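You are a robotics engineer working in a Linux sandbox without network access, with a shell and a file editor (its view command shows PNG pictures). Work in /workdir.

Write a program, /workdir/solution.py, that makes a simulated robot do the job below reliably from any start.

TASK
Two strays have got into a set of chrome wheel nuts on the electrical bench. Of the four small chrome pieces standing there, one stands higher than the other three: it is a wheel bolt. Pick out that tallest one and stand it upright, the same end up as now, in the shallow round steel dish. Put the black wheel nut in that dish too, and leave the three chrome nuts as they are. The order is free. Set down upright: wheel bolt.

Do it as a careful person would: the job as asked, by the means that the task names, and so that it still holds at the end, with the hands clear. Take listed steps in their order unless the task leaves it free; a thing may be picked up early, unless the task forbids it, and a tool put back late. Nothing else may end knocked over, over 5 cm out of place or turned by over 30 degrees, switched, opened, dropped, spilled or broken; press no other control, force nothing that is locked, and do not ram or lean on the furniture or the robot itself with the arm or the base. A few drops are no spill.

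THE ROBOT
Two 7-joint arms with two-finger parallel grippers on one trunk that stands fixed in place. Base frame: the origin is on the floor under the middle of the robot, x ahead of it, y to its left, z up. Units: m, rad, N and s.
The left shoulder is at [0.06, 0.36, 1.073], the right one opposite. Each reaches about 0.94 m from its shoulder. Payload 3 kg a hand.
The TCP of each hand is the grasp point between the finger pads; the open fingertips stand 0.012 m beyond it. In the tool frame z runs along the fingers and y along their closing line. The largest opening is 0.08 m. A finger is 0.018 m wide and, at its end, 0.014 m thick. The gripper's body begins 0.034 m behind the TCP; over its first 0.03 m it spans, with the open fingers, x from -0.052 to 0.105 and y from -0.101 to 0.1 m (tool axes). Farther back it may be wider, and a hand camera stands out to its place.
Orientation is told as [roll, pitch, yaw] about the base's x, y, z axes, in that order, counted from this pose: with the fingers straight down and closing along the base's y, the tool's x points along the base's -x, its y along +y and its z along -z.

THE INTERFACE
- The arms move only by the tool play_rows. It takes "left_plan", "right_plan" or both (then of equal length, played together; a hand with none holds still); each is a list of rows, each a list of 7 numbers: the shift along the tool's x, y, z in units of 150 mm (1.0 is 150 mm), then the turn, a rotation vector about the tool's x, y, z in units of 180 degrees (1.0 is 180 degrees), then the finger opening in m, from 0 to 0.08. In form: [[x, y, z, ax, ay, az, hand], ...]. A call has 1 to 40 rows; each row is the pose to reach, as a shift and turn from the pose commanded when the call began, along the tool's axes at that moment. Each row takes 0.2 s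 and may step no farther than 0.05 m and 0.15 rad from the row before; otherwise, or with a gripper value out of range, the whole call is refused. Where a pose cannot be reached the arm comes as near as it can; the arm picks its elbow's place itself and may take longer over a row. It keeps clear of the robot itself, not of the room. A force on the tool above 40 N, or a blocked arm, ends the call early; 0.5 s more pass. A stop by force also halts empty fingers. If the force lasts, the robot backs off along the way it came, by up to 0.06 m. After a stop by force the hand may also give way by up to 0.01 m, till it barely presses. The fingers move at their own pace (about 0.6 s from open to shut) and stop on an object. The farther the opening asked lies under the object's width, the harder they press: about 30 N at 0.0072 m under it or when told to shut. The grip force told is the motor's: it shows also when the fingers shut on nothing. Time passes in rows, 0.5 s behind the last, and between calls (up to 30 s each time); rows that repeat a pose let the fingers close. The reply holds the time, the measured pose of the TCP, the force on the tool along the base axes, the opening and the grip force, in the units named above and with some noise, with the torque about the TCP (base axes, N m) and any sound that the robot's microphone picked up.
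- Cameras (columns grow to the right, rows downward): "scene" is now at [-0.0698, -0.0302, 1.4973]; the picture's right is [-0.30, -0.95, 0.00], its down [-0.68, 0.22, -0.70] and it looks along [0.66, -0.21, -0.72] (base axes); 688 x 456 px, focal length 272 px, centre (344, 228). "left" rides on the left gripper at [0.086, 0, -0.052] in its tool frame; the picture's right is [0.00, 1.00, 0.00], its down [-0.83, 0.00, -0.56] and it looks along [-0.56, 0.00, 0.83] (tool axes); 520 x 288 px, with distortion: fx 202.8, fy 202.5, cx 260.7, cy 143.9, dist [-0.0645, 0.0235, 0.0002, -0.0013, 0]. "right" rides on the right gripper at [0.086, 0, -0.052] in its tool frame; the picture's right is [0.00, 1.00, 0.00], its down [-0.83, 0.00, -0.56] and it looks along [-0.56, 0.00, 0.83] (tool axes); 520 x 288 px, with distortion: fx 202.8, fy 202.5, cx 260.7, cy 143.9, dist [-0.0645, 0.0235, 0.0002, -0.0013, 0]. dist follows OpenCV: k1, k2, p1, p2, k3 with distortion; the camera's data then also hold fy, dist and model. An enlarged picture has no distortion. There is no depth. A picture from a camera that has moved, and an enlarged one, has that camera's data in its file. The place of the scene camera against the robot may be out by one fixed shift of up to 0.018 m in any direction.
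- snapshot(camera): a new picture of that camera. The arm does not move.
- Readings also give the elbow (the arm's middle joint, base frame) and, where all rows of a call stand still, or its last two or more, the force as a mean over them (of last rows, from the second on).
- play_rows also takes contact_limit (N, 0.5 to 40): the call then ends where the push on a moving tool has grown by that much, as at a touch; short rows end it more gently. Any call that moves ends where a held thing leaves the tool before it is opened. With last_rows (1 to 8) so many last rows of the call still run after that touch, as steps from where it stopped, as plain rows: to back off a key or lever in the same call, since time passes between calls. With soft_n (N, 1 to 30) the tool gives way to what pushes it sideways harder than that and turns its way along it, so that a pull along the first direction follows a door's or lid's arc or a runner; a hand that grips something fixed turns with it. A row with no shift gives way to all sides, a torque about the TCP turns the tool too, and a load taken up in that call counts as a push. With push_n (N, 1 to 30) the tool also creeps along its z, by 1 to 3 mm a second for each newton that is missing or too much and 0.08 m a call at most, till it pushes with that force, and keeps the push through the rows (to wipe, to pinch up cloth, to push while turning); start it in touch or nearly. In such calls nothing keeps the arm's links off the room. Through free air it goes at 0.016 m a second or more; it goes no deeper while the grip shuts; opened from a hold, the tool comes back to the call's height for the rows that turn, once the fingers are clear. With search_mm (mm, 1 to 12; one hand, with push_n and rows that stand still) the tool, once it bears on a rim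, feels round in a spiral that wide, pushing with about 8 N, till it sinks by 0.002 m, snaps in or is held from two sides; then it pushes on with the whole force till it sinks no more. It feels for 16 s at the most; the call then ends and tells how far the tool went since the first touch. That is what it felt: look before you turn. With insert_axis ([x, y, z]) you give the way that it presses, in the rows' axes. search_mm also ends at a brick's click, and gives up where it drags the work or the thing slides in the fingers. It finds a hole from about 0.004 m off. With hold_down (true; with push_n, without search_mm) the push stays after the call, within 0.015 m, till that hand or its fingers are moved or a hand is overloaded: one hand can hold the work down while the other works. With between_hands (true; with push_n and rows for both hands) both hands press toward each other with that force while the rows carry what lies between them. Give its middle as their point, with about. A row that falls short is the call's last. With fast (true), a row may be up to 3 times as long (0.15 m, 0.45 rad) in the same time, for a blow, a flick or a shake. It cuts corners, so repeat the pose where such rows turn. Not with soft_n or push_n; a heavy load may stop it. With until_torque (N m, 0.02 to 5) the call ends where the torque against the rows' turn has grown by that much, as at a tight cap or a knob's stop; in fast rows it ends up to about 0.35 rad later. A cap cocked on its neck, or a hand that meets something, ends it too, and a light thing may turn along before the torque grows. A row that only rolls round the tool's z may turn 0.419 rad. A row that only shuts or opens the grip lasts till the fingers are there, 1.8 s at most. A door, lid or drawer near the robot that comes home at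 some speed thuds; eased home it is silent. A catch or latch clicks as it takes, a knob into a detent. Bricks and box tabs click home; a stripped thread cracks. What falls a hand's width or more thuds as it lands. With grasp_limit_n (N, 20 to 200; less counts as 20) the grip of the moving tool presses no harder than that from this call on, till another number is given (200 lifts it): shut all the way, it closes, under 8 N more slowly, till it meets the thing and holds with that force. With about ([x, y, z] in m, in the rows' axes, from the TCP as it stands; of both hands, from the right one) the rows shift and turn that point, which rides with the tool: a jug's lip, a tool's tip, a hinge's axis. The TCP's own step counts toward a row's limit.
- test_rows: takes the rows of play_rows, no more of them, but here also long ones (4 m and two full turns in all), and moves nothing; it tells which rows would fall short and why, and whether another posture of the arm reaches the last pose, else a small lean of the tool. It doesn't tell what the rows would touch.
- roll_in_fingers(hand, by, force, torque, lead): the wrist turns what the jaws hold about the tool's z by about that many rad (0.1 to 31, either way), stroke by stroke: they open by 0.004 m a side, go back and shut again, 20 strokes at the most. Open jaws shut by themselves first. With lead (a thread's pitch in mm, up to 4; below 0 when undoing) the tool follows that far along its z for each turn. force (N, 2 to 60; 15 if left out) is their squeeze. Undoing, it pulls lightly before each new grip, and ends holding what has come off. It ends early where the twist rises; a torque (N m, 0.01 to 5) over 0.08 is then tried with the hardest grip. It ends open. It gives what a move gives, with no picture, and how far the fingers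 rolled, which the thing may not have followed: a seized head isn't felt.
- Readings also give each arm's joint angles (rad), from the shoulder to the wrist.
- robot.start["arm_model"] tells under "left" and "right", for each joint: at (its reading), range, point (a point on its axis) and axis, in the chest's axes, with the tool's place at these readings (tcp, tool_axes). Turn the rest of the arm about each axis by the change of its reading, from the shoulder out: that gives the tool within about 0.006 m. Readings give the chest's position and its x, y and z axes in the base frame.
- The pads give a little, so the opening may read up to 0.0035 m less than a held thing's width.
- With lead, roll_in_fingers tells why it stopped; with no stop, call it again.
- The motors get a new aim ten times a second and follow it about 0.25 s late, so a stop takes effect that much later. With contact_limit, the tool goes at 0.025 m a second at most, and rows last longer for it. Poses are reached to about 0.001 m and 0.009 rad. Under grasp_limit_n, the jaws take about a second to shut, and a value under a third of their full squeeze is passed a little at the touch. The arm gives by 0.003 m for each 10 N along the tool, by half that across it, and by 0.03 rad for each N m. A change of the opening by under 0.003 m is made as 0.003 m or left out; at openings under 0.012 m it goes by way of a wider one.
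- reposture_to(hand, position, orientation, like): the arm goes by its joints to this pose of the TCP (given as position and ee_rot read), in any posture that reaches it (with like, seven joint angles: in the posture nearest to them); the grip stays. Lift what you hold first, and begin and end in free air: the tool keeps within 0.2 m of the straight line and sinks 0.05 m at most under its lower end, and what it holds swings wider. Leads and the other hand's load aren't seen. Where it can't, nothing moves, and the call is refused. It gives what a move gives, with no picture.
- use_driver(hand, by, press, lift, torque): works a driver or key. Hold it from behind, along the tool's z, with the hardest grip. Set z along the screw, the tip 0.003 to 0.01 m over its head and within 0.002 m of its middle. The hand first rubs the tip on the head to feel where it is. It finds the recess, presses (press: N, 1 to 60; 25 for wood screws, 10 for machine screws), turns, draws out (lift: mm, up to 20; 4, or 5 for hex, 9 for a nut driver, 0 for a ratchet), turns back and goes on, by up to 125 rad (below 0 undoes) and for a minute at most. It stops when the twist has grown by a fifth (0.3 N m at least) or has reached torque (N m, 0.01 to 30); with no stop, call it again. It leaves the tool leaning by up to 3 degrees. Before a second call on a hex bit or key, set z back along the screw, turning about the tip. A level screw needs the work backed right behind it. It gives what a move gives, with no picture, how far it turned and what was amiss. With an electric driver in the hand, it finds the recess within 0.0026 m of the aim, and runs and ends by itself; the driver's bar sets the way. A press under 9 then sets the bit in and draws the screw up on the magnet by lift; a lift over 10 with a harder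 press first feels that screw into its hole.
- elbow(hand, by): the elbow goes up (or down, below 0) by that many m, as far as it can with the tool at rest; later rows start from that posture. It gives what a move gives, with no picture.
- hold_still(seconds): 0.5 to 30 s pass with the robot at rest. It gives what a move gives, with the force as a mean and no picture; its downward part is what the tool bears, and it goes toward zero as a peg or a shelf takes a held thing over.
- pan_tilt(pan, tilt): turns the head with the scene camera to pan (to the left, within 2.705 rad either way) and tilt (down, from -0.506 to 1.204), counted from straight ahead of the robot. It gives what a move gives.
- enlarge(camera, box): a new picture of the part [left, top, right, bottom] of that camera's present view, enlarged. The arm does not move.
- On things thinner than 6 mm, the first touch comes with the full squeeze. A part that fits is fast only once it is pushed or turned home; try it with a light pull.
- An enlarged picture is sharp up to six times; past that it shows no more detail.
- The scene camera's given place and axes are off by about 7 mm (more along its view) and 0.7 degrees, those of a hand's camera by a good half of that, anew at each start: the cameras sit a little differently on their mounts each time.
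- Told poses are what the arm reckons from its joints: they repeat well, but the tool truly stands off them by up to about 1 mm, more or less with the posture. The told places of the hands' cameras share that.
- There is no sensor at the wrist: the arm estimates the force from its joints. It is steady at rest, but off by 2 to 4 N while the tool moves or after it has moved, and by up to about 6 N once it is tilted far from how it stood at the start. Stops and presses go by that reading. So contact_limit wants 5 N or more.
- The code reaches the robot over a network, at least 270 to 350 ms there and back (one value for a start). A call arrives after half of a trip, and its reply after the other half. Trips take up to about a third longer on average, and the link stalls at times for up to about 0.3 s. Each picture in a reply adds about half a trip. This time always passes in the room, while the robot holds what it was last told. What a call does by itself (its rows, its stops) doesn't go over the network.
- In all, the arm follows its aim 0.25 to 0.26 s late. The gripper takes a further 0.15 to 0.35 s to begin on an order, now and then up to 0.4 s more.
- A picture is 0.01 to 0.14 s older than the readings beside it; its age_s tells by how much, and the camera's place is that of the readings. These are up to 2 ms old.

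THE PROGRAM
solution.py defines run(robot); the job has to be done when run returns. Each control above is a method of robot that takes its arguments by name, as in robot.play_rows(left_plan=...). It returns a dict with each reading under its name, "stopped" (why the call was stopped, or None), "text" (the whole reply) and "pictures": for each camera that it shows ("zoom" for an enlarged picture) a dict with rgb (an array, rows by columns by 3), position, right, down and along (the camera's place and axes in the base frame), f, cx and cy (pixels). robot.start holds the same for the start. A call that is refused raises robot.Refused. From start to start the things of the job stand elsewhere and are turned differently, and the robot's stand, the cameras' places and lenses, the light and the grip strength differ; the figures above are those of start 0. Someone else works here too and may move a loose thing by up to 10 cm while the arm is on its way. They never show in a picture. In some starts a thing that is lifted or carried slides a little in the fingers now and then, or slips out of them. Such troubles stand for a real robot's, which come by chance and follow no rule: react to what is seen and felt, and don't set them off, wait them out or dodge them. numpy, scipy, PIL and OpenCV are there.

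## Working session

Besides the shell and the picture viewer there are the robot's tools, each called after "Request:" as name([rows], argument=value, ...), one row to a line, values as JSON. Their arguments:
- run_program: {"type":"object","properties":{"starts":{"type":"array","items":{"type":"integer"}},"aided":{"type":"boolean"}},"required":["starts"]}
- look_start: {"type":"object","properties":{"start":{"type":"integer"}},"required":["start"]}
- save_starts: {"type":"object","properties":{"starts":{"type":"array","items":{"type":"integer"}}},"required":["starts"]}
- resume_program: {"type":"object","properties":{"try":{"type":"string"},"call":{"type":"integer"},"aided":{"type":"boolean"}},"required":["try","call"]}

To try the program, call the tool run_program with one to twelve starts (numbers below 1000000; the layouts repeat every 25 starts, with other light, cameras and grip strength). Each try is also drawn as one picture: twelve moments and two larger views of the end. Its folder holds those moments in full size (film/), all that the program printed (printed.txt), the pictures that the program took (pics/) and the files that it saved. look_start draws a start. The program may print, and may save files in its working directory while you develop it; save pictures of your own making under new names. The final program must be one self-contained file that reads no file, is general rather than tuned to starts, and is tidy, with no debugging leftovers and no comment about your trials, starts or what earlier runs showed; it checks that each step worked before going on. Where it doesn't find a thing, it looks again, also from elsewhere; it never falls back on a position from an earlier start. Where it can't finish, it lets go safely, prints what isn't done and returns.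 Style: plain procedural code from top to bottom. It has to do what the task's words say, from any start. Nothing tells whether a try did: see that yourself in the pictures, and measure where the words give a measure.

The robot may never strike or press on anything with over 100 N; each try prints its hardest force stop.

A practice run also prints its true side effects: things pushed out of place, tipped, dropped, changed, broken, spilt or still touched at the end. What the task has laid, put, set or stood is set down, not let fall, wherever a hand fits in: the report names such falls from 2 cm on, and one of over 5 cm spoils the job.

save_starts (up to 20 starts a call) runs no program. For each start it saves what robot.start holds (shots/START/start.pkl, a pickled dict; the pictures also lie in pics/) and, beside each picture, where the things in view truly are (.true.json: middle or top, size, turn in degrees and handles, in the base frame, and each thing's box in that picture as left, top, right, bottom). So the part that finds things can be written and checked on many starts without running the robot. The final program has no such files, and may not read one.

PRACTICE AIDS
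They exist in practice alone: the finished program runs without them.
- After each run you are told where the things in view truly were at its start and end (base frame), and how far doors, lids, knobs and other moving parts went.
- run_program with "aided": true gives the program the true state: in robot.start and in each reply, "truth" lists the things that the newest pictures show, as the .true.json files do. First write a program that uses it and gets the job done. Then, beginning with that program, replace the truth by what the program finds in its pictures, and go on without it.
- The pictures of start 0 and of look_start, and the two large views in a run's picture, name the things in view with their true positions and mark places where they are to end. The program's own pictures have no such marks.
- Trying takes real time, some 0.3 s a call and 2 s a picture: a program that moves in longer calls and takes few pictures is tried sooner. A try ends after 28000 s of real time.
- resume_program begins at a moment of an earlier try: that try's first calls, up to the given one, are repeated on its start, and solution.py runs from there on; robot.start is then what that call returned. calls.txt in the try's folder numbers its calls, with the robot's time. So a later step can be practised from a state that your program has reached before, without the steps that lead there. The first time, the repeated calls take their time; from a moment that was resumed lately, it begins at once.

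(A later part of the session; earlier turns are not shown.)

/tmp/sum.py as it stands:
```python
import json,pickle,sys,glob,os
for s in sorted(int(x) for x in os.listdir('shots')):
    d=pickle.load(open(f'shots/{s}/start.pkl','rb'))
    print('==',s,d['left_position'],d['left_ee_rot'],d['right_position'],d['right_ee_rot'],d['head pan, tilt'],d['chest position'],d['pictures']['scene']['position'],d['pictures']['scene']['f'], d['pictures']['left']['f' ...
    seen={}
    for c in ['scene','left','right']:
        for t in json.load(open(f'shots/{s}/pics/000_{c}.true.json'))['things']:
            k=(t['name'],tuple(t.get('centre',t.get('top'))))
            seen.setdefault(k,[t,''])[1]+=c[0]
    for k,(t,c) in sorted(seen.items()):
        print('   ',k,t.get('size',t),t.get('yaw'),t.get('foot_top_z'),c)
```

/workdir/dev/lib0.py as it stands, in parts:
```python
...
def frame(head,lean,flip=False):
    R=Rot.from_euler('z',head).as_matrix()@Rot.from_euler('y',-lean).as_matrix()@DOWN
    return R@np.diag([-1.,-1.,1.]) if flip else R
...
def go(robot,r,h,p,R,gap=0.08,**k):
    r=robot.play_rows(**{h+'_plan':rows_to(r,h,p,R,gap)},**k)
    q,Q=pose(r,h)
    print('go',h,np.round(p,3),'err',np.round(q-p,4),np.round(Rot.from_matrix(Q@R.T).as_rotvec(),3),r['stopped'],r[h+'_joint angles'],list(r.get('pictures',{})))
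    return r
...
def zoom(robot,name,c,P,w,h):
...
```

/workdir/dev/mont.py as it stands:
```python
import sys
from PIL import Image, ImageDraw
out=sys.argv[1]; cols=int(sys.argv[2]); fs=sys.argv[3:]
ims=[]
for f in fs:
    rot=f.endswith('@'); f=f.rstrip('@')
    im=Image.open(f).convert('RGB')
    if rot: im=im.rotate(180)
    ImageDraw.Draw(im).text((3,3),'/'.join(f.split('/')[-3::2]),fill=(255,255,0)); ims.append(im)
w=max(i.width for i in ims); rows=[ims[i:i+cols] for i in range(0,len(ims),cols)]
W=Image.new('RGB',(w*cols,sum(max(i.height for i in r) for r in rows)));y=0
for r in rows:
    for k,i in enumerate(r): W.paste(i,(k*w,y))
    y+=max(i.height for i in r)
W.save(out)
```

View /workdir/view/a.png

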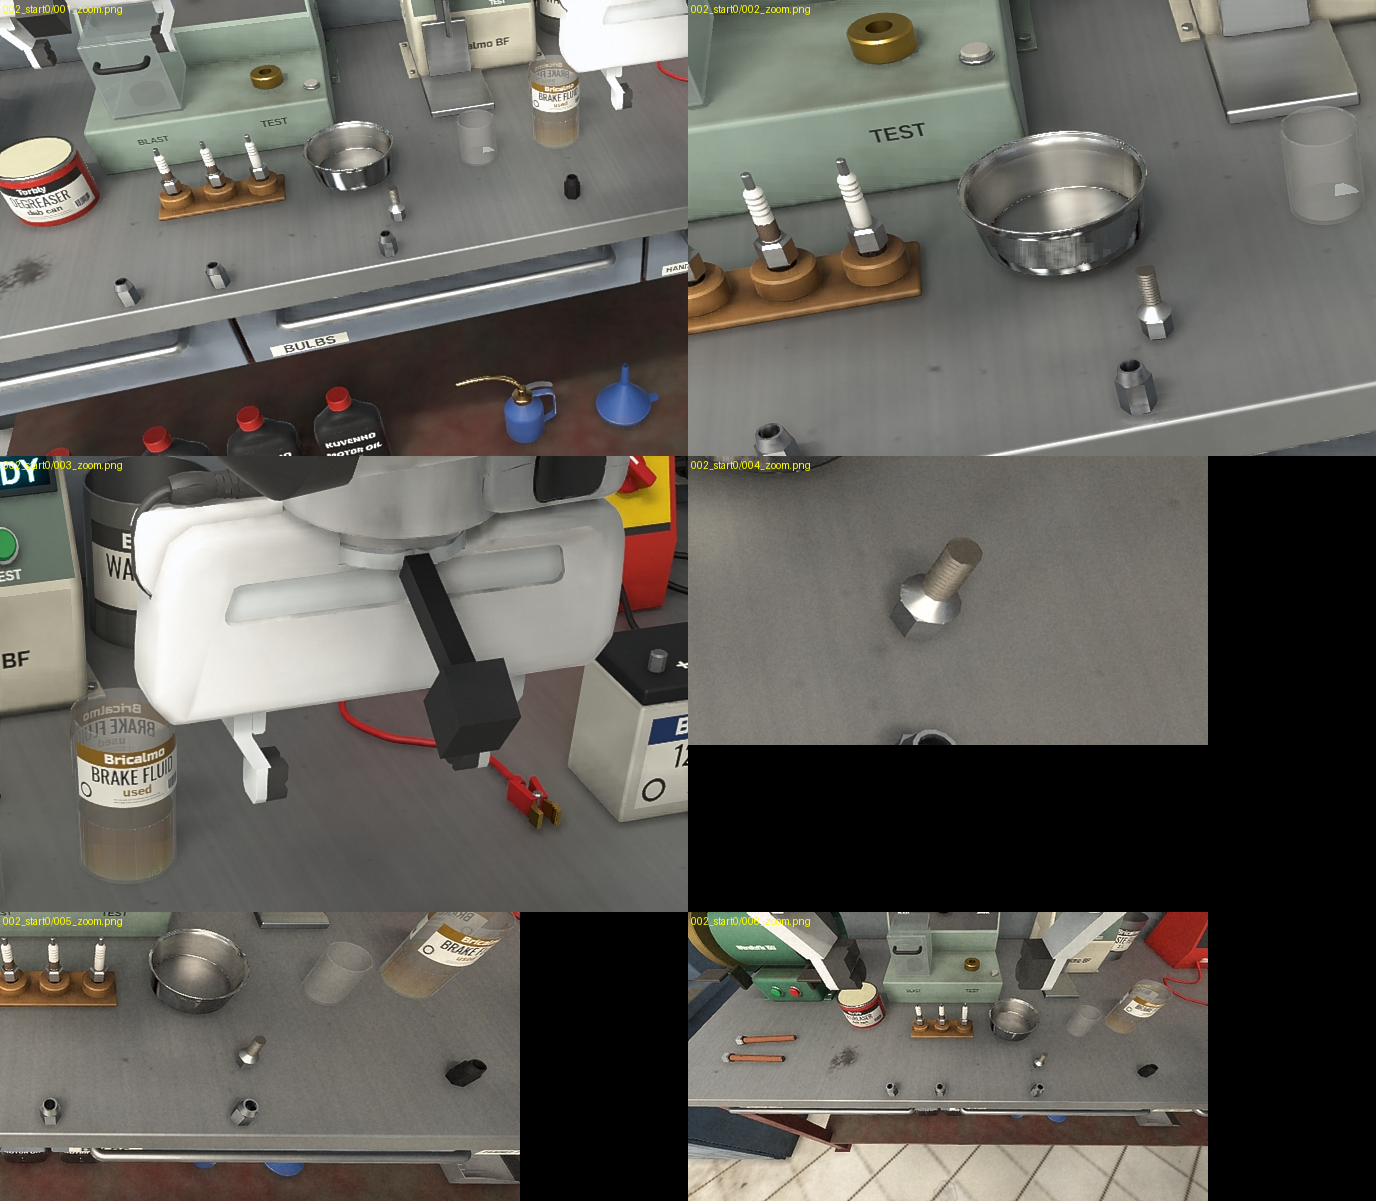

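```bash
cd /workdir; p=runs/003_start0/pics; ls $p | grep png; grep "^go" runs/003_start0/printed.txt; f=($(ls $p/*.png | grep -v 000_)); python3 dev/mont.py view/a.png 3 ${f[0]}@ ${f[1]}@ ${f[2]}@ ${f[3]}@ ${f[4]}@ ${f[5]}@ ${f[9]} ${f[10]} ${f[11]} ${f[12]}; python3 dev/mont.py view/b.png 2 ${f[6]} ${f[7]} ${f[8]} ${f[13]}
```

```text
000_left.png
000_right.png
000_scene.png
002_left.png
003_zoom.png
004_zoom.png
005_zoom.png
008_right.png
009_zoom.png
013_zoom.png
015_zoom.png
018_zoom.png
019_left.png
021_left.png
024_left.png
025_zoom.png
026_zoom.png
go left [ 0.778 -0.02   0.98 ] err [0.0002 0.0001 0.0005] [-0.003  0.003 -0.003] None [0.391, 0.801, 0.15, 1.196, -0.169, 0.857, 0.169] []
go right [ 0.74  -0.252  0.98 ] err [-0.0003  0.0005  0.    ] [-0.002  0.004 -0.   ] None [0.096, 0.421, 0.075, 1.785, -0.094, 0.745, 0.225] []
go right [ 0.5  -0.35  1.15] err [-0.0006 -0.0003 -0.002 ] [ 0.005 -0.009  0.004] None [0.002, -0.382, 0.016, 2.274, 0.01, 1.241, 0.01] []
go left [0.45 0.1  1.25] err [-0.0005 -0.0002 -0.0003] [ 0.002 -0.01   0.002] None [0.382, -0.291, 0.176, 1.923, 0.044, 1.497, 0.552] []
go left [0.45 0.1  1.25] err [-0.0003 -0.0007  0.0002] [ 0.003  0.003 -0.001] None [0.548, -0.276, 0.035, 1.909, 0.009, 1.511, -0.99] []
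go left [0.45 0.1  1.25] err [0.0001 0.0002 0.0002] [ 0.     0.009 -0.002] None [0.71, -0.276, -0.105, 1.909, -0.024, 1.515, -2.534] []
go left [0.8  0.05 1.05] err [0.0014 0.0004 0.0013] [-0.002  0.001  0.001] None [0.496, 0.574, -0.119, 1.525, 0.131, 0.447, -3.225] []
go left [0.88 0.03 0.97] err [-0.0001 -0.0005  0.0006] [-0.002  0.001  0.001] None [0.429, 1.0, -0.079, 0.997, 0.12, 0.55, -3.217] []
```

View /workdir/view/a.png

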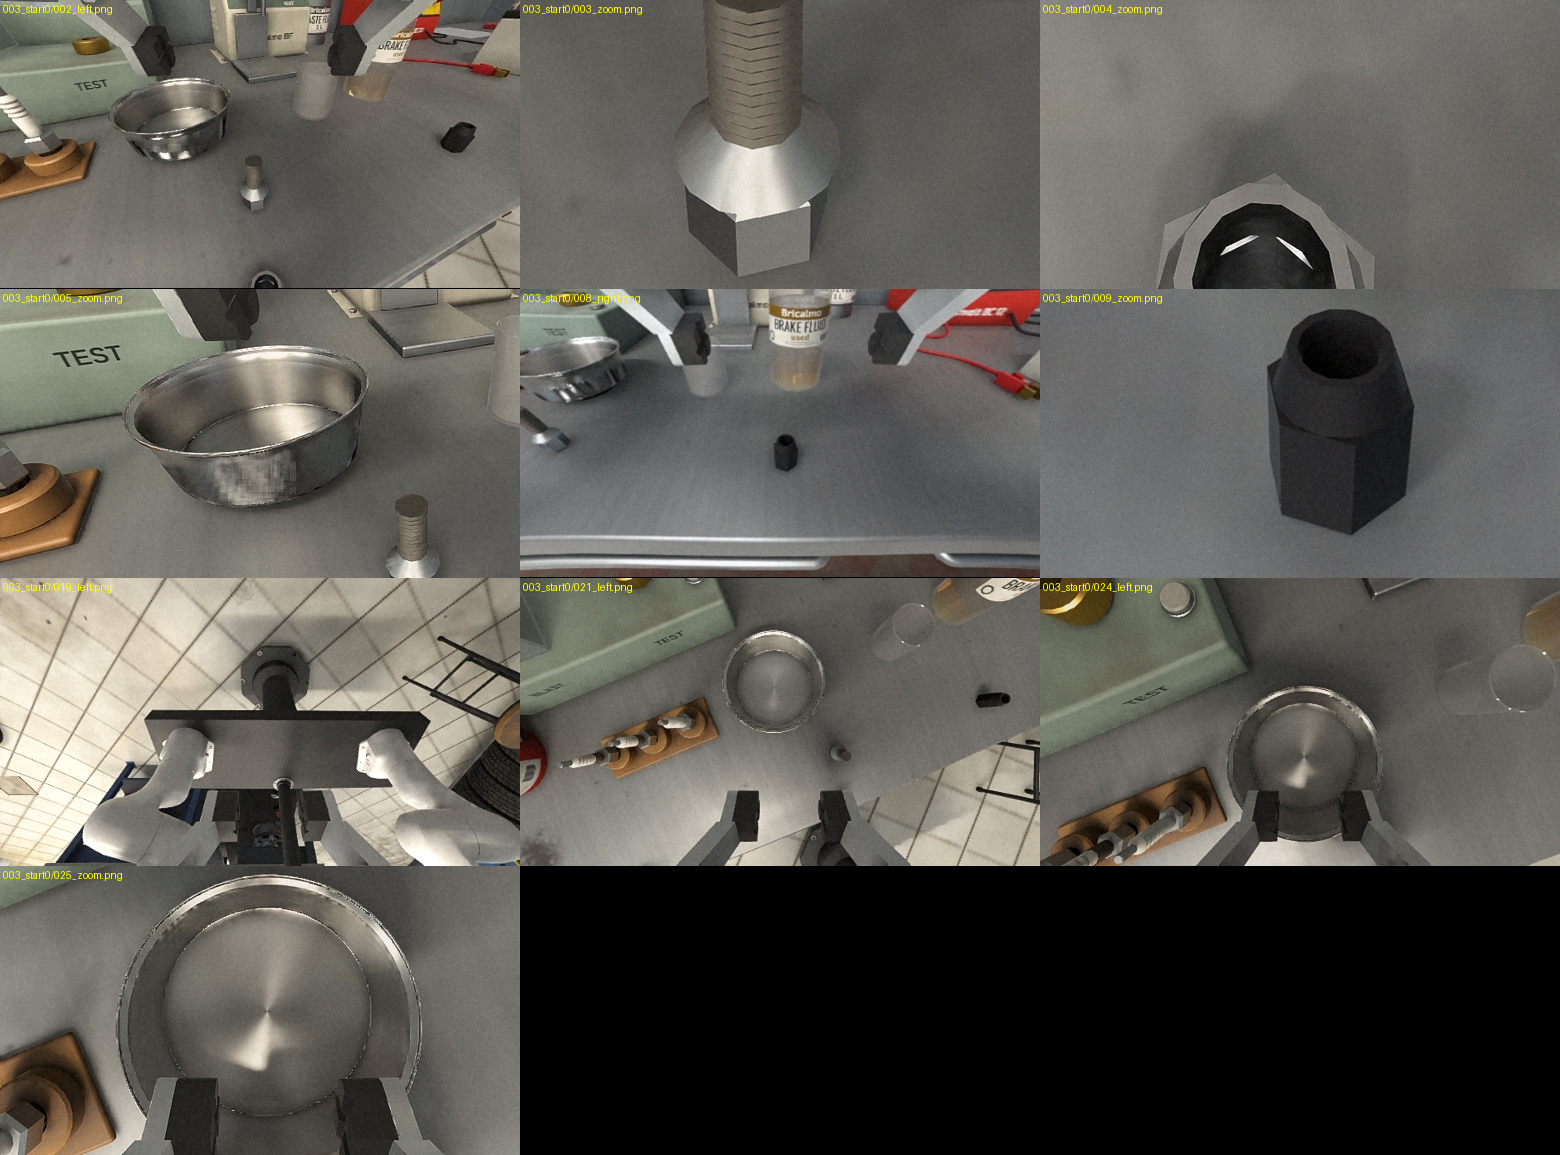

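View /workdir/view/b.png

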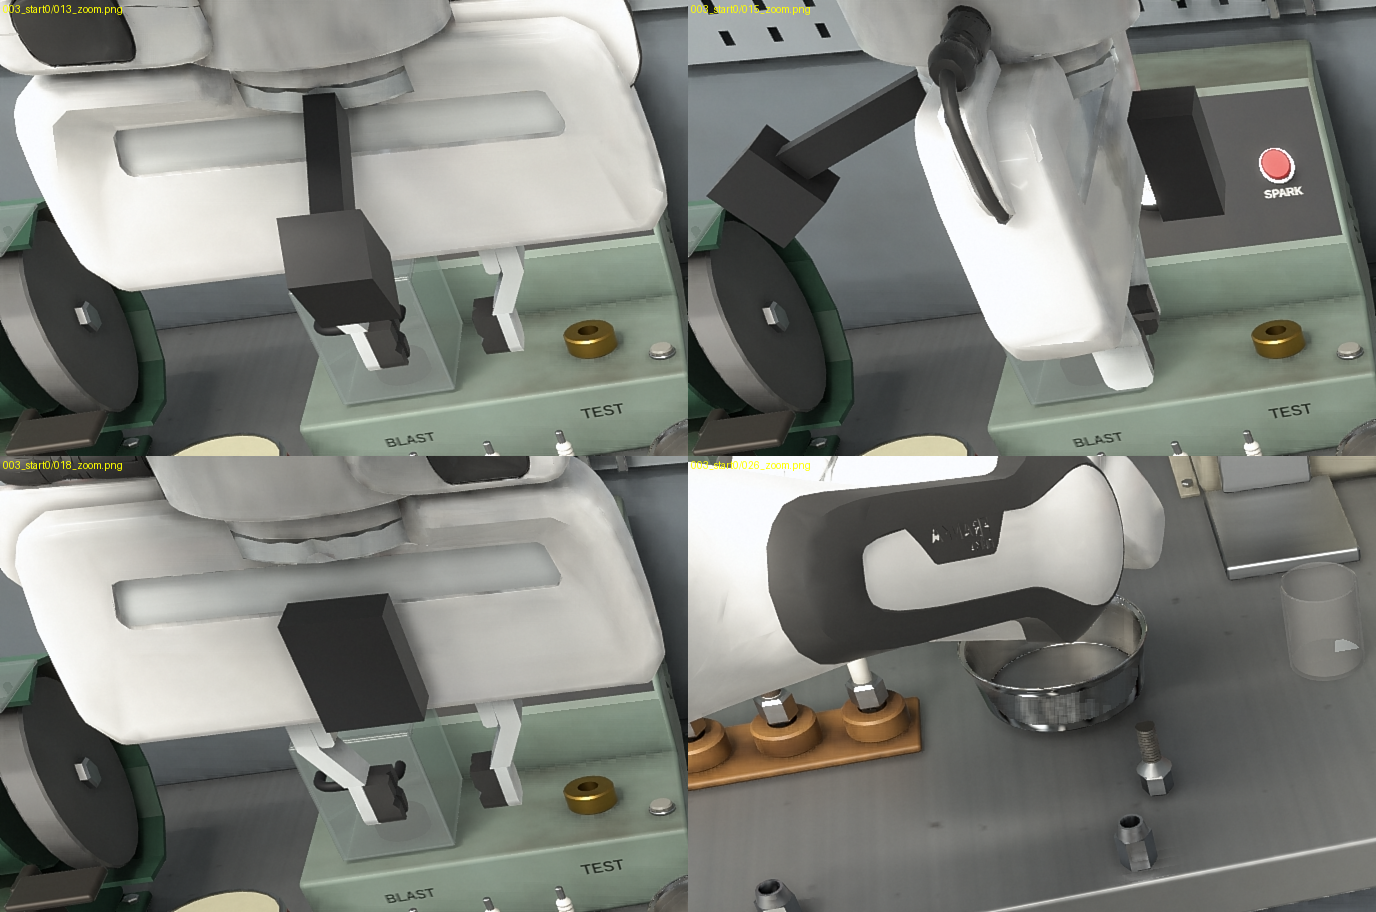

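```bash
cd /workdir; for s in 4 7; do python3 -c "
import json
for c in ['scene','left']:
  print([t['name'] for t in json.load(open('shots/$s/pics/000_'+c+'.true.json'))['things']])"; done
cat dev/lib0.py > solution.py; cat >> solution.py <<'E'
def snap(robot,h):
    return robot.snapshot(camera=h)['pictures'][h]
def run(robot):
    r=robot.start
    sc=r['pictures']['scene']
    r=go(robot,r,'right',[0.45,-0.4,1.15],frame(0.0,0.))
    r=go(robot,r,'left',[0.45,0.2,1.1],frame(0,0),0.03)
    r=go(robot,r,'right',[0.45,-0.25,1.19],frame(np.pi/2,np.radians(56)))
    c=snap(robot,'right')
    print(r['left_position'],r['left_ee_rot'],r['left_finger_gap'])
    zoom(robot,'right',c,[0.45,0.2,1.16],130,72)
    zoom(robot,'right',c,[0.45,0.2,1.22],260,144)
    r=go(robot,r,'left',[0.45,0.2,1.1],frame(-np.pi/2,0),0.03)
    print(r['left_position'],r['left_ee_rot'],r['left_finger_gap'])
    zoom(robot,'right',c,[0.45,0.2,1.16],130,72)
    zoom(robot,'right',c,[0.45,0.2,1.13],86,48)
    r=go(robot,r,'left',[0.45,0.2,1.1],frame(-np.pi/2-np.pi/2+0.01,0),0.03)
    print(r['left_position'],r['left_ee_rot'],r['left_finger_gap'])
    zoom(robot,'right',c,[0.45,0.2,1.16],130,72)
    zoom(robot,'right',c,[0.45,0.2,1.22],260,144)
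    r=go(robot,r,'right',[0.45,-0.4,1.15],frame(0.0,0.))
    r=go(robot,r,'left',[0.7,0.1,1.05],frame(-np.pi+0.01,-0.3),0.08)
    for g in [0.08,0.04,0.0]:
        r=robot.play_rows(left_plan=[[0,0,0,0,0,0,g]]*3)
        print(r['left_finger_gap'],r['left_finger_force'])
        snap(robot,'left')
        robot.enlarge(camera='left',box=[130,144,390,288])
    robot.enlarge(camera='left',box=[200,200,320,266])
E
```

```text
['wheel bolt', 'top dish', 'black wheel nut', 'chrome wheel nut', 'chrome wheel nut', 'chrome wheel nut']
['wheel bolt', 'top dish', 'black wheel nut', 'chrome wheel nut', 'chrome wheel nut', 'chrome wheel nut']
['wheel bolt', 'top dish', 'black wheel nut', 'chrome wheel nut', 'chrome wheel nut', 'sooty spark plug', 'sooty spark plug', 'brake fluid sample jar', 'chrome wheel nut', 'sample cup', 'new spark plug', 'spark plug stand']
['wheel bolt', 'top dish', 'black wheel nut', 'chrome wheel nut', 'chrome wheel nut', 'sooty spark plug', 'sooty spark plug', 'brake fluid sample jar', 'chrome wheel nut', 'sample cup', 'new spark plug', 'spark plug stand']
```

Request:
run_program(starts=[4], aided=true)

```text
start 4: the program ran to its end; ended at 32 s after 24 calls; force stops 0; side effects: none; picture: runs/004_start4/film.png
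truly, at the start (base frame, m): wheel bolt middle [0.76, 0.273, 0.884], turned -48.0 degrees; top dish top [0.821, -0.027, 0.874], turned 17.0 degrees; black wheel nut middle [0.763, 0.122, 0.875], turned -175.0 degrees; chrome wheel nut middle [0.7, 0.3, 0.875], turned 0.0 degrees; chrome wheel nut middle [0.7, 0.0, 0.875], turned 0.0 degrees; chrome wheel nut middle [0.7, 0.2, 0.875], turned 0.0 degrees
truly, at the end (base frame, m): wheel bolt middle [0.76, 0.273, 0.884], turned -48.0 degrees; top dish top [0.821, -0.027, 0.874], turned 17.0 degrees; black wheel nut middle [0.763, 0.122, 0.875], turned -175.0 degrees; chrome wheel nut middle [0.7, 0.0, 0.875], turned 0.0 degrees; chrome wheel nut middle [0.7, 0.2, 0.875], turned 0.0 degrees; new spark plug middle [0.89, 0.145, 0.907], turned 0.0 degrees; steel parts dish middle [0.821, -0.027, 0.885], turned 17.0 degrees; sooty spark plug middle [0.89, 0.2, 0.907], turned 0.0 degrees; chrome wheel nut middle [0.7, 0.3, 0.875], turned 0.0 degrees; spark plug stand middle [0.89, 0.2, 0.871], turned -90.0 degrees; sooty spark plug middle [0.89, 0.255, 0.907], turned 0.0 degrees; sample cup middle [0.89, -0.15, 0.89], turned 0.0 degrees; bulbs drawer middle [0.881, -0.07, 0.741], slid to 0.0 (shut 0.0, open 0.374); blast guard middle [1.059, 0.28, 0.997], turned to -0.0 degrees (shut 0.0, open 100.0); degreaser dab can middle [0.94, 0.41, 0.897], turned -90.0 degrees; brake fluid sample jar middle [0.91, -0.27, 0.915], turned -90.0 degrees
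truly, parts that move: bulbs drawer slides from 0 (shut) to 374 (open) mm: 0 at the start, 0 to 0 on the way, 0 at the end; blast guard turns from 0 (shut) to 100 (open) degrees: -0 at the start, -0 to -0 on the way, -0 at the end
go right [ 0.45 -0.4   1.15] err [-0.0001  0.0002 -0.0005] [ 0.003 -0.002  0.   ] None [0.098, -0.536, -0.169, 2.389, -0.087, 1.283, -0.024] []
go left [0.45 0.2  1.1 ] err [-0.0006  0.0002  0.0002] [0.002 0.002 0.002] None [0.134, -0.419, 0.232, 2.416, 0.101, 1.138, 0.305] []
go right [ 0.45 -0.25  1.19] err [0.0001 0.0007 0.0003] [-0.    -0.001 -0.001] None [0.911, -0.813, -0.815, 2.492, 0.449, 1.07, -1.541] []
[0.4496, 0.2006, 1.0997] [0.0, 0.002, 0.002] 0.0305
zoom right [195, 111, 325, 183] (289, 520, 3) 803.8 262.4 132.0 None ['stopped', 'text', '3.96 times; it has an f, cx and cy of its own', 'truth', 'pictures']
zoom right [130, 97, 390, 241] (289, 520, 3) 392.2 260.5 93.7 None ['stopped', 'text', '1.93 times; it has an f, cx and cy of its own', 'truth', 'pictures']
go left [0.45 0.2  1.1 ] err [ 0.0001 -0.0003 -0.0001] [ 0.004 -0.    -0.004] None [0.387, -0.405, 0.003, 2.416, -0.002, 1.133, -1.183] []
[0.4501, 0.1997, 1.0999] [0.0, 0.004, -1.575] 0.0305
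zoom right [195, 111, 325, 183] (289, 520, 3) 803.8 262.4 132.0 None ['stopped', 'text', '3.96 times; it has an f, cx and cy of its own', 'truth', 'pictures']
zoom right [217, 112, 303, 160] (289, 520, 3) 1212.5 263.7 191.9 None ['stopped', 'text', '5.98 times; it has an f, cx and cy of its own', 'truth', 'pictures']
go left [0.45 0.2  1.1 ] err [0.     0.0002 0.0003] [-0.004 -0.    -0.002] None [0.637, -0.419, -0.227, 2.416, -0.098, 1.134, -2.663] []
[0.45, 0.2002, 1.1003] [0.004, 0.0, -3.134] 0.0305
zoom right [195, 111, 325, 183] (289, 520, 3) 803.8 262.4 132.0 None ['stopped', 'text', '3.96 times; it has an f, cx and cy of its own', 'truth', 'pictures']
zoom right [130, 97, 390, 241] (289, 520, 3) 392.2 260.5 93.7 None ['stopped', 'text', '1.93 times; it has an f, cx and cy of its own', 'truth', 'pictures']
go right [ 0.45 -0.4   1.15] err [ 0.0005 -0.0001  0.0001] [-0.002  0.    -0.002] None [0.082, -0.532, -0.154, 2.386, -0.084, 1.285, -0.024] []
go left [0.7  0.1  1.05] err [ 0.     -0.0003  0.0013] [ 0.    -0.002  0.002] None [0.607, 0.323, -0.222, 1.782, -0.075, 0.768, -2.676] []
0.0799 0.1
0.04 0.1
0.0 24.1
```

```bash
cd /workdir; python3 /tmp/sum.py | grep "top dish" | cut -c1-50 | tr '\n' ' '; ls runs/004_start4/pics/*.png | tr '\n' ' '; cat > /tmp/grid.py <<'E'
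import json,cv2,numpy as np,glob
fs=sorted(glob.glob('runs/004_start4/pics/*zoom.png'))
out=[]
for f in fs[:6]:
    c=json.load(open(f[:-3]+'json')); im=cv2.imread(f)
    # rectify on plane y=0.2, 0.4mm/px... 
    big = c['f']<500
    s=0.0008 if big else 0.0004
    xs=0.45+(np.arange(700)-350)*s; zs=1.1-0.02+(np.arange(380)[::-1])*s
    X,Z=np.meshgrid(xs,zs); P=np.stack([X,0*X+0.2,Z],-1)-c['position']
    u=c['cx']+c['f']*(P@c['right'])/(P@c['along']); v=c['cy']+c['f']*(P@c['down'])/(P@c['along'])
    o=cv2.remap(im,u.astype('f4'),v.astype('f4'),cv2.INTER_CUBIC)
    g=o.copy()
    st=0.04 if big else 0.02
    for k in range(-7,8):
        x=int(350+k*st/s); cv2.line(g,(x,0),(x,380),(0,255,255),1); cv2.putText(o,str(int(k*st*1000)),(x,378),0,0.35,(0,0,255))
    for k in range(0,8):
        y=int(379-(0.02+k*st)/s); cv2.line(g,(0,y),(700,y),(0,255,255),1); cv2.putText(o,str(int(k*st*1000)),(0,y),0,0.35,(0,0,255))
    out.append(cv2.addWeighted(o,0.75,g,0.25,0)); print(c['position'])
cv2.imwrite('view/a.png',np.vstack([np.hstack(out[i:i+2]) for i in (0,2,4)]))
E
python3 /tmp/grid.py; f=($(ls runs/004_start4/pics/*.png | tail -7)); python3 dev/mont.py view/b.png 2 ${f[@]}
```

```text
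    ('top dish', (0.892, 0.025, 0.874)) [0.074, 0.     ('top dish', (0.753, -0.17, 0.874)) [0.074, 0.     ('top dish', (0.77, 0.015, 0.874)) [0.074, 0.0     ('top dish', (0.914, -0.03, 0.874)) [0.074, 0.     ('top dish', (0.821, -0.027, 0.874)) [0.074, 0     ('top dish', (0.763, -0.037, 0.874)) [0.074, 0     ('top dish', (0.916, 0.073, 0.874)) [0.074, 0.     ('top dish', (0.788, -0.016, 0.874)) [0.074, 0     ('top dish', (0.847, -0.021, 0.874)) [0.074, 0     ('top dish', (0.822, -0.019, 0.874)) [0.074, 0     ('top dish', (0.799, -0.059, 0.874)) [0.074, 0     ('top dish', (0.867, 0.024, 0.874)) [0.074, 0.     ('top dish', (0.829, 0.041, 0.874)) [0.074, 0.     ('top dish', (0.824, -0.067, 0.874)) [0.074, 0     ('top dish', (0.839, -0.033, 0.874)) [0.074, 0 runs/004_start4/pics/000_left.png runs/004_start4/pics/000_right.png runs/004_start4/pics/000_scene.png runs/004_start4/pics/005_right.png runs/004_start4/pics/006_zoom.png runs/004_start4/pics/007_zoom.png runs/004_start4/pics/009_zoom.png runs/004_start4/pics/011_zoom.png runs/004_start4/pics/013_zoom.png runs/004_start4/pics/014_zoom.png runs/004_start4/pics/019_left.png runs/004_start4/pics/020_zoom.png runs/004_start4/pics/023_left.png runs/004_start4/pics/024_zoom.png runs/004_start4/pics/026_left.png runs/004_start4/pics/027_zoom.png runs/004_start4/pics/028_zoom.png [0.4507, -0.3426, 1.1479]
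[0.4507, -0.3426, 1.1479]
[0.4507, -0.3426, 1.1479]
[0.4507, -0.3426, 1.1479]
[0.4506, -0.3426, 1.1479]
[0.4507, -0.3426, 1.1479]
```

View /workdir/view/a.png

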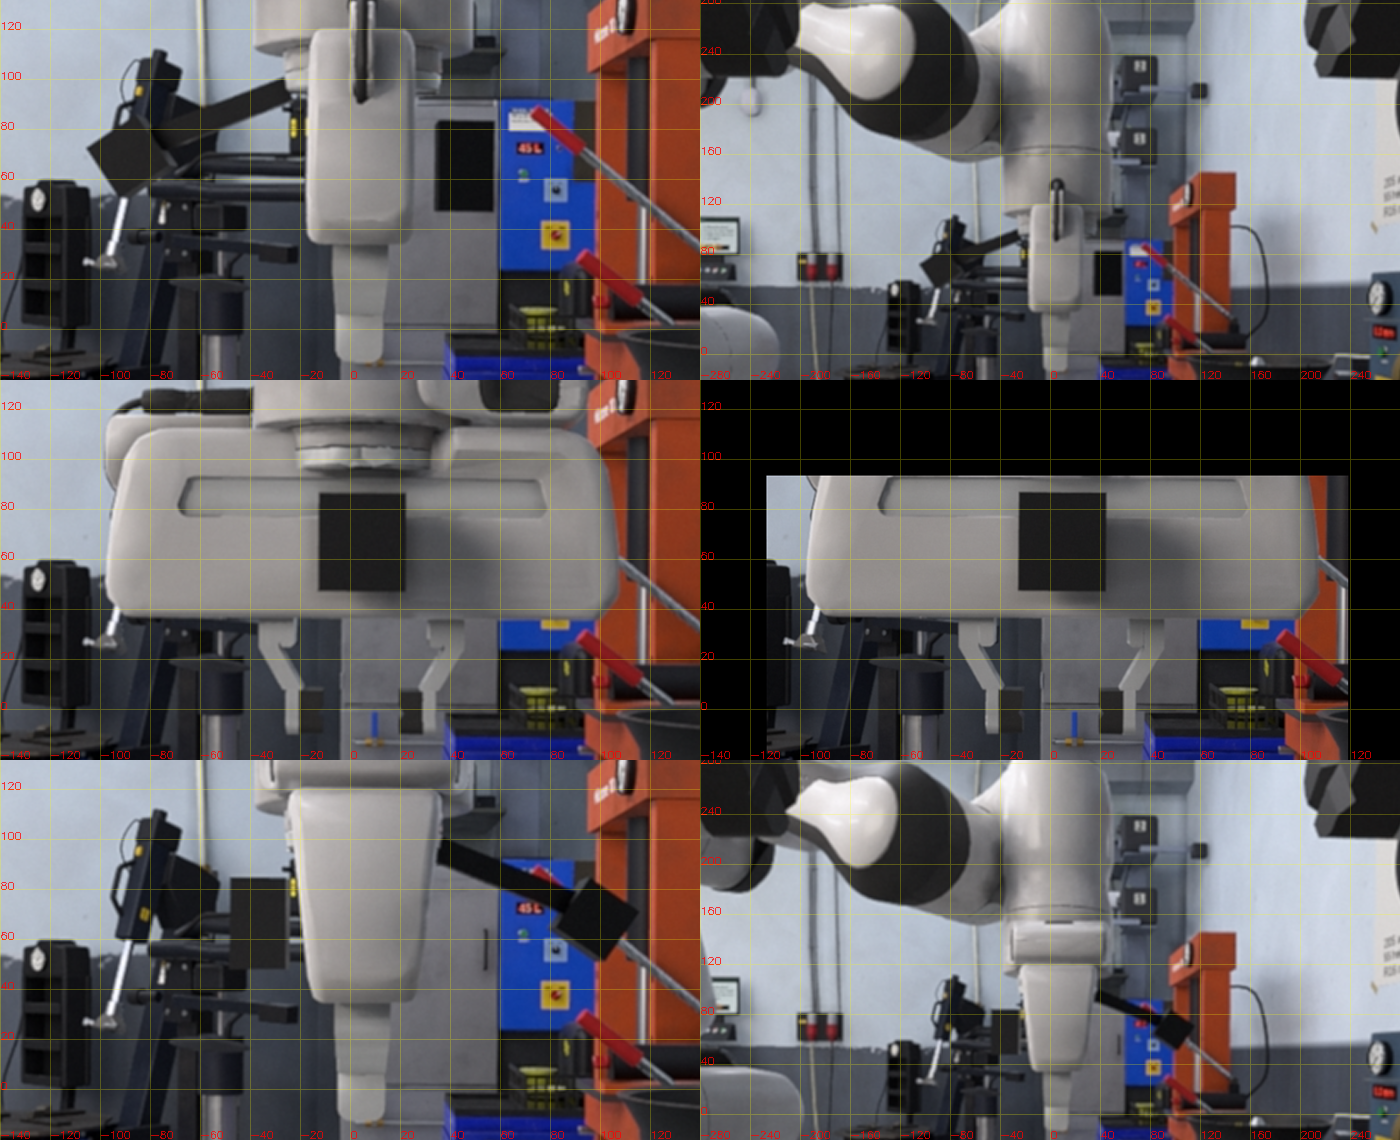

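View /workdir/view/b.png

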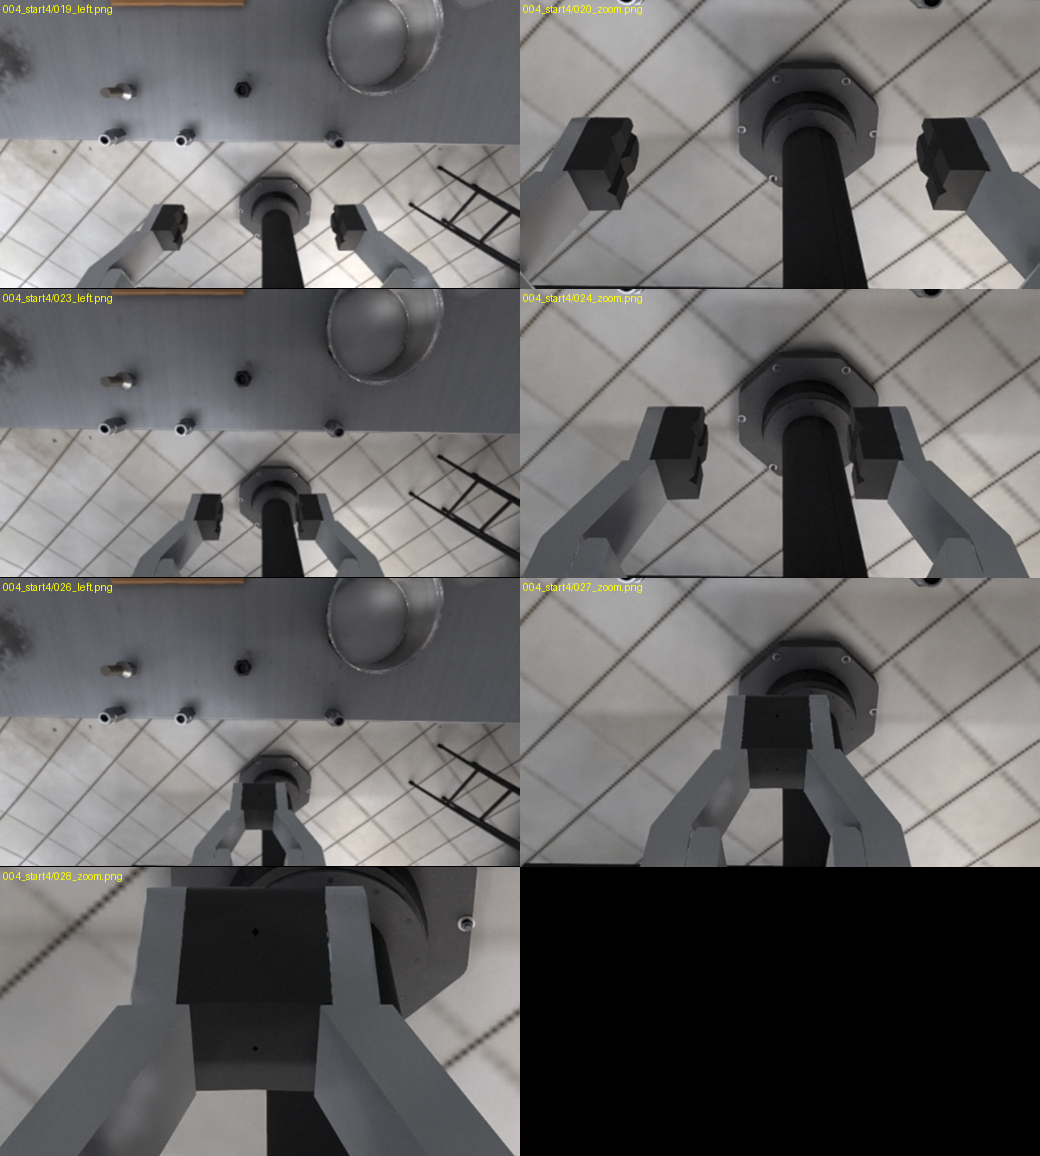

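```bash
cd /workdir; cat > dev/aided1.py <<'E'
import numpy as np, cv2, pickle, json
from scipy.spatial.transform import Rotation as Rot
DOWN=np.diag([-1.,1.,-1.])
SIDE={'left':1,'right':-1}
LOG=open('log.txt','w')
def log(*a): print(*a,file=LOG,flush=True)
S={}
def frame(head,lean):
    return Rot.from_euler('yz',[-lean,head]).as_matrix()@DOWN
def pose(h):
    r=S['r']
    return np.array(r[h+'_position'],float), Rot.from_euler('xyz',r[h+'_ee_rot']).as_matrix()@DOWN
def coords(h):
    p,R=pose(h); s=SIDE[h]
    head=np.arctan2(-R[0,1],R[1,1]); head=s*((s*head+4.6)%(2*np.pi)-4.6)
    lean=np.arctan2(R[0,2]*np.cos(head)+R[1,2]*np.sin(head),-R[2,2])
    return np.r_[p,head,lean]
def go(robot,h,way,gap,step=0.035,**k):
    q=coords(h); path=[]
    for w in way:
        w=np.array(w,float); d=w-q
        n=int(max(1,np.ceil(np.linalg.norm(d[:3])/step),np.ceil(np.hypot(d[3],d[4])/0.12)))
        path+=[q+d*i/n for i in range(1,n+1)]; q=w
    while path:
        p0,R0=pose(h)
        rows=[list(R0.T@(w[:3]-p0)/0.15)+list(Rot.from_matrix(R0.T@frame(w[3],w[4])).as_rotvec()/np.pi)+[gap] for w in path[:20]]
        path=path[20:]
        r=S['r']=robot.play_rows(**{h+'_plan':rows},**k)
        if r['stopped']: log('STOP',r['stopped']); break
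    log(r['clock'],'go',h,np.round(q,3),'err',np.round(coords(h)-q,4),r[h+'_finger_gap'],r[h+'_wrist_force'],r[h+'_joint angles'])
    ex=[k for k in r if k not in robot.start and 'joints allow' not in k]
    if ex: log('EXTRA',[(k,r[k]) for k in ex])
    return r['stopped']
def grip(robot,h,gap):
    r=S['r']=robot.play_rows(**{h+'_plan':[[0,0,0,0,0,0,gap]]*2})
    log('grip',gap,r[h+'_finger_gap'],r[h+'_finger_force'],r['stopped'])
    return r[h+'_finger_gap']
VIEWS=[]
def keep(h,z,name,tag):
    c=dict(z['pictures'][name]); c.pop('rgb')
    n=len(VIEWS)
    VIEWS.append(dict(tag=tag,hand=h,cam=c,pose=pose(h),gap=S['r'][h+'_finger_gap'],truth=z['truth'],rgb=z['pictures'][name]['rgb']))
    pickle.dump(VIEWS,open('views.pkl','wb'))
    for t in z['truth']:
        if t['name'] in('wheel bolt','black wheel nut','top dish'):
            new=(t.get('centre',t.get('top')),t.get('tilt'),t.get('yaw'))
            if S.get(t['name'])!=new: log('   truth',tag,t['name'],new)
            S[t['name']]=new
def snap(robot,h,tag):
    keep(h,robot.snapshot(camera=h),h,tag)
def zoom(robot,h,box,tag):
    keep(h,robot.enlarge(camera=h,box=box),'zoom',tag)
def zoom_at(robot,h,P,w,tag):
    p,R=pose(h); d=R.T@(np.array(P)-p)-[0.086,0,-0.052]
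    Z=d@[-.56,0,.83]; u=260+200*d[1]/Z; v=144+200*(d@[-.83,0,-.56])/Z; hh=int(w*288/520)
    x=int(np.clip(u-w/2,0,520-w)); y=int(np.clip(v-hh/2,0,288-hh))
    zoom(robot,h,[x,y,x+w,y+hh],tag)
def wrist(h,p,head,lean):
    z=frame(head,lean)[:,2]; d=np.array(p)-0.207*z-[0.06,0.36*SIDE[h],1.073]
    a=d@z
    return np.hypot(a,np.sqrt(d@d-a*a)-0.088)
def radial(h,p): return np.arctan2(p[1]-0.36*SIDE[h],p[0]-0.06)-np.pi*SIDE[h]
def run(robot):
    S['r']=robot.start
    for h in SIDE:
        s=SIDE[h]
        go(robot,h,[[0.56,0.17*s,1.13,0,0.2]],0.08)
        zoom(robot,h,[130,150,390,288],'fingers')
        snap(robot,h,'front')
        zoom(robot,h,[40,70,280,204],'frontz'); zoom(robot,h,[240,70,480,204],'frontz')
        go(robot,h,[[0.6,0.28*s,1.15,-np.pi*s,-0.2],[0.76,0.28*s,1.12,-np.pi*s,-0.6]],0.08)
        snap(robot,h,'top'); zoom(robot,h,[110,50,410,216],'topz')
        go(robot,h,[[0.80,0.05*s,1.12,-np.pi*s-0.2*s,-0.6]],0.08)
        snap(robot,h,'top'); zoom(robot,h,[110,50,410,216],'topz')
        go(robot,h,[[0.55,0.42*s,1.18,-np.pi*s,-0.3]],0.08)
    for name,gz,half,sgn in [('black wheel nut',0.025,0.015,1),('wheel bolt',0.038,0.024,-1)]:
        P=np.array(S[name][0]); D=np.array(S['top dish'][0])
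        opts=[]
        for h in SIDE:
            a=radial(h,D); spot=D+np.array([np.cos(a),np.sin(a),0])*0.012+np.array([0,-0.02*sgn,gz])
            for lean in np.radians(np.arange(-20,-60,-5)):
                if max(wrist(h,spot,a,lean),wrist(h,P,radial(h,P),lean))<0.708: opts.append((-lean,wrist(h,P,radial(h,P),lean),h,spot-D,lean)); break
        _,_,h,off,lean=min(opts,key=lambda o:o[:2]); s=SIDE[h]
        log('PLAN',name,h,lean)
        for it in range(3):
            P=np.array(S[name][0]); a=radial(h,P); G=np.r_[P[:2],0.86+gz,a,lean]; up=np.array([0,0,1.,0,0])
            go(robot,h,([G+0.16*up] if it==0 else [])+[G+0.07*up],0.045)
            snap(robot,h,'hover'); zoom_at(robot,h,P,130,'hoverz')
            if np.linalg.norm(np.array(S[name][0])-P)<0.002: break
        go(robot,h,[G],0.045,step=0.015,contact_limit=12)
        zoom_at(robot,h,P,170,'atz')
        grip(robot,h,0)
        zoom_at(robot,h,P,170,'gripz')
        st=go(robot,h,[G+0.085*up],0,step=0.02)
        zoom_at(robot,h,pose(h)[0]-[0,0,0.01],170,'liftz')
        for it in range(3):
            D=np.array(S['top dish'][0]); Q=np.r_[D+off,radial(h,D),lean]
            if not st: st=go(robot,h,[Q+0.07*up],0,step=0.02)
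            snap(robot,h,'over'); zoom_at(robot,h,pose(h)[0]-[0,0,0.01],170,'overz')
            if np.linalg.norm(np.array(S['top dish'][0])-D)<0.002: break
        if not st: st=go(robot,h,[Q+0.012*up],0,step=0.012,contact_limit=8)
        if not st:
            zoom_at(robot,h,pose(h)[0]-[0,0,0.01],170,'lowz')
            go(robot,h,[Q-0.004*up],0,step=0.001,contact_limit=5)
        grip(robot,h,0.034 if sgn>0 else 0.028)
        q=coords(h)
        go(robot,h,[q+0.08*up],0.034 if sgn>0 else 0.028,step=0.015)
        grip(robot,h,0.08)
        snap(robot,h,'after'); zoom_at(robot,h,D,260,'afterz')
        go(robot,h,[q+0.16*up,[0.55,0.42*s,1.18,-np.pi*s,-0.3]],0.08)
    keep(h,robot.snapshot(camera='scene'),'scene','end')
E
cp dev/aided1.py solution.py
```

```text
(no output)
```

Request:
run_program(starts=[2,4], aided=true)

```text
start 2: the program ran to its end; ended at 108 s after 69 calls; force stops 0; side effects: none; picture: runs/005_start2/film.png
truly, at the start (base frame, m): wheel bolt middle [0.77, 0.198, 0.884], turned 113.0 degrees; top dish top [0.77, 0.015, 0.874], turned 92.0 degrees; black wheel nut middle [0.736, -0.1, 0.875], turned 0.0 degrees; chrome wheel nut middle [0.677, 0.3, 0.875], turned 0.0 degrees; chrome wheel nut middle [0.677, 0.2, 0.875], turned 0.0 degrees; sooty spark plug middle [0.84, 0.255, 0.907], turned 0.0 degrees; sooty spark plug middle [0.84, 0.2, 0.907], turned 0.0 degrees; new spark plug middle [0.84, 0.145, 0.907], turned 0.0 degrees; spark plug stand middle [0.84, 0.2, 0.871], turned -90.0 degrees; chrome wheel nut middle [0.677, 0.0, 0.875], turned 0.0 degrees; degreaser dab can middle [0.89, 0.41, 0.897], turned -90.0 degrees; steel parts dish middle [0.77, 0.015, 0.885], turned 92.0 degrees
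truly, at the end (base frame, m): wheel bolt middle [0.758, 0.036, 0.898], turned 93.0 degrees; top dish top [0.768, 0.01, 0.874], turned 96.0 degrees; black wheel nut middle [0.757, -0.013, 0.889], turned 9.0 degrees; chrome wheel nut middle [0.677, 0.3, 0.875], turned 0.0 degrees; chrome wheel nut middle [0.677, 0.2, 0.875], turned 0.0 degrees; rusty long bolt middle [0.74, 0.635, 0.87], turned -90.0 degrees; sooty spark plug middle [0.84, 0.255, 0.907], turned 0.0 degrees; brake fluid sample jar middle [0.86, -0.27, 0.915], turned -90.0 degrees; degreaser dab can middle [0.89, 0.41, 0.897], turned -90.0 degrees; red charger clip middle [0.835, -0.57, 0.871], turned -90.0 degrees
truly, parts that move: blast guard turns from 0 (shut) to 100 (open) degrees: -0 at the start, -0 to -0 on the way, -0 at the end; plug blast key slides from 0 (shut) to 4 (open) mm: -0 at the start, -0 to -0 on the way, -0 at the end; grinder stop key slides from 0 (shut) to 4 (open) mm: -0 at the start, -0 to -0 on the way, -0 at the end; plug spark key slides from 0 (shut) to 4 (open) mm: -0 at the start, -0 to -0 on the way, -0 at the end; fluid tester probe slides from 0 (shut) to 70 (open) mm: 0 at the start, 0 to 0 on the way, 0 at the end; fluid test key slides from 0 (shut) to 4 (open) mm: -0 at the start, -0 to -0 on the way, -0 at the end; bulbs drawer slides from 0 (shut) to 374 (open) mm: 0 at the start, 0 to 0 on the way, 0 at the end; spark plugs drawer slides from 0 (shut) to 374 (open) mm: 0 at the start, 0 to 0 on the way, 0 at the end

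start 4: the program ran to its end; ended at 115 s after 69 calls; force stops 0; side effects: none; picture: runs/005_start4/film.png
truly, at the start (base frame, m): wheel bolt middle [0.76, 0.273, 0.884], turned -48.0 degrees; top dish top [0.821, -0.027, 0.874], turned 17.0 degrees; black wheel nut middle [0.763, 0.122, 0.875], turned -175.0 degrees; chrome wheel nut middle [0.7, 0.3, 0.875], turned 0.0 degrees; chrome wheel nut middle [0.7, 0.0, 0.875], turned 0.0 degrees; chrome wheel nut middle [0.7, 0.2, 0.875], turned 0.0 degrees
truly, at the end (base frame, m): wheel bolt middle [0.809, -0.002, 0.898], turned -71.0 degrees; top dish top [0.819, -0.027, 0.874], turned 20.0 degrees; black wheel nut middle [0.81, -0.042, 0.889], turned 179.0 degrees; chrome wheel nut middle [0.7, 0.3, 0.875], turned 0.0 degrees; chrome wheel nut middle [0.7, 0.2, 0.875], turned 0.0 degrees
truly, parts that move: blast guard turns from 0 (shut) to 100 (open) degrees: -0 at the start, -0 to -0 on the way, -0 at the end; plug blast key slides from 0 (shut) to 4 (open) mm: -0 at the start, -0 to -0 on the way, -0 at the end; fluid tester probe slides from 0 (shut) to 70 (open) mm: 0 at the start, 0 to 0 on the way, 0 at the end; plug spark key slides from 0 (shut) to 4 (open) mm: -0 at the start, -0 to -0 on the way, -0 at the end; fluid test key slides from 0 (shut) to 4 (open) mm: -0 at the start, -0 to -0 on the way, -0 at the end; bulbs drawer slides from 0 (shut) to 374 (open) mm: 0 at the start, 0 to 0 on the way, 0 at the end; spark plugs drawer slides from 0 (shut) to 374 (open) mm: 0 at the start, 0 to 0 on the way, 0 at the end
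```

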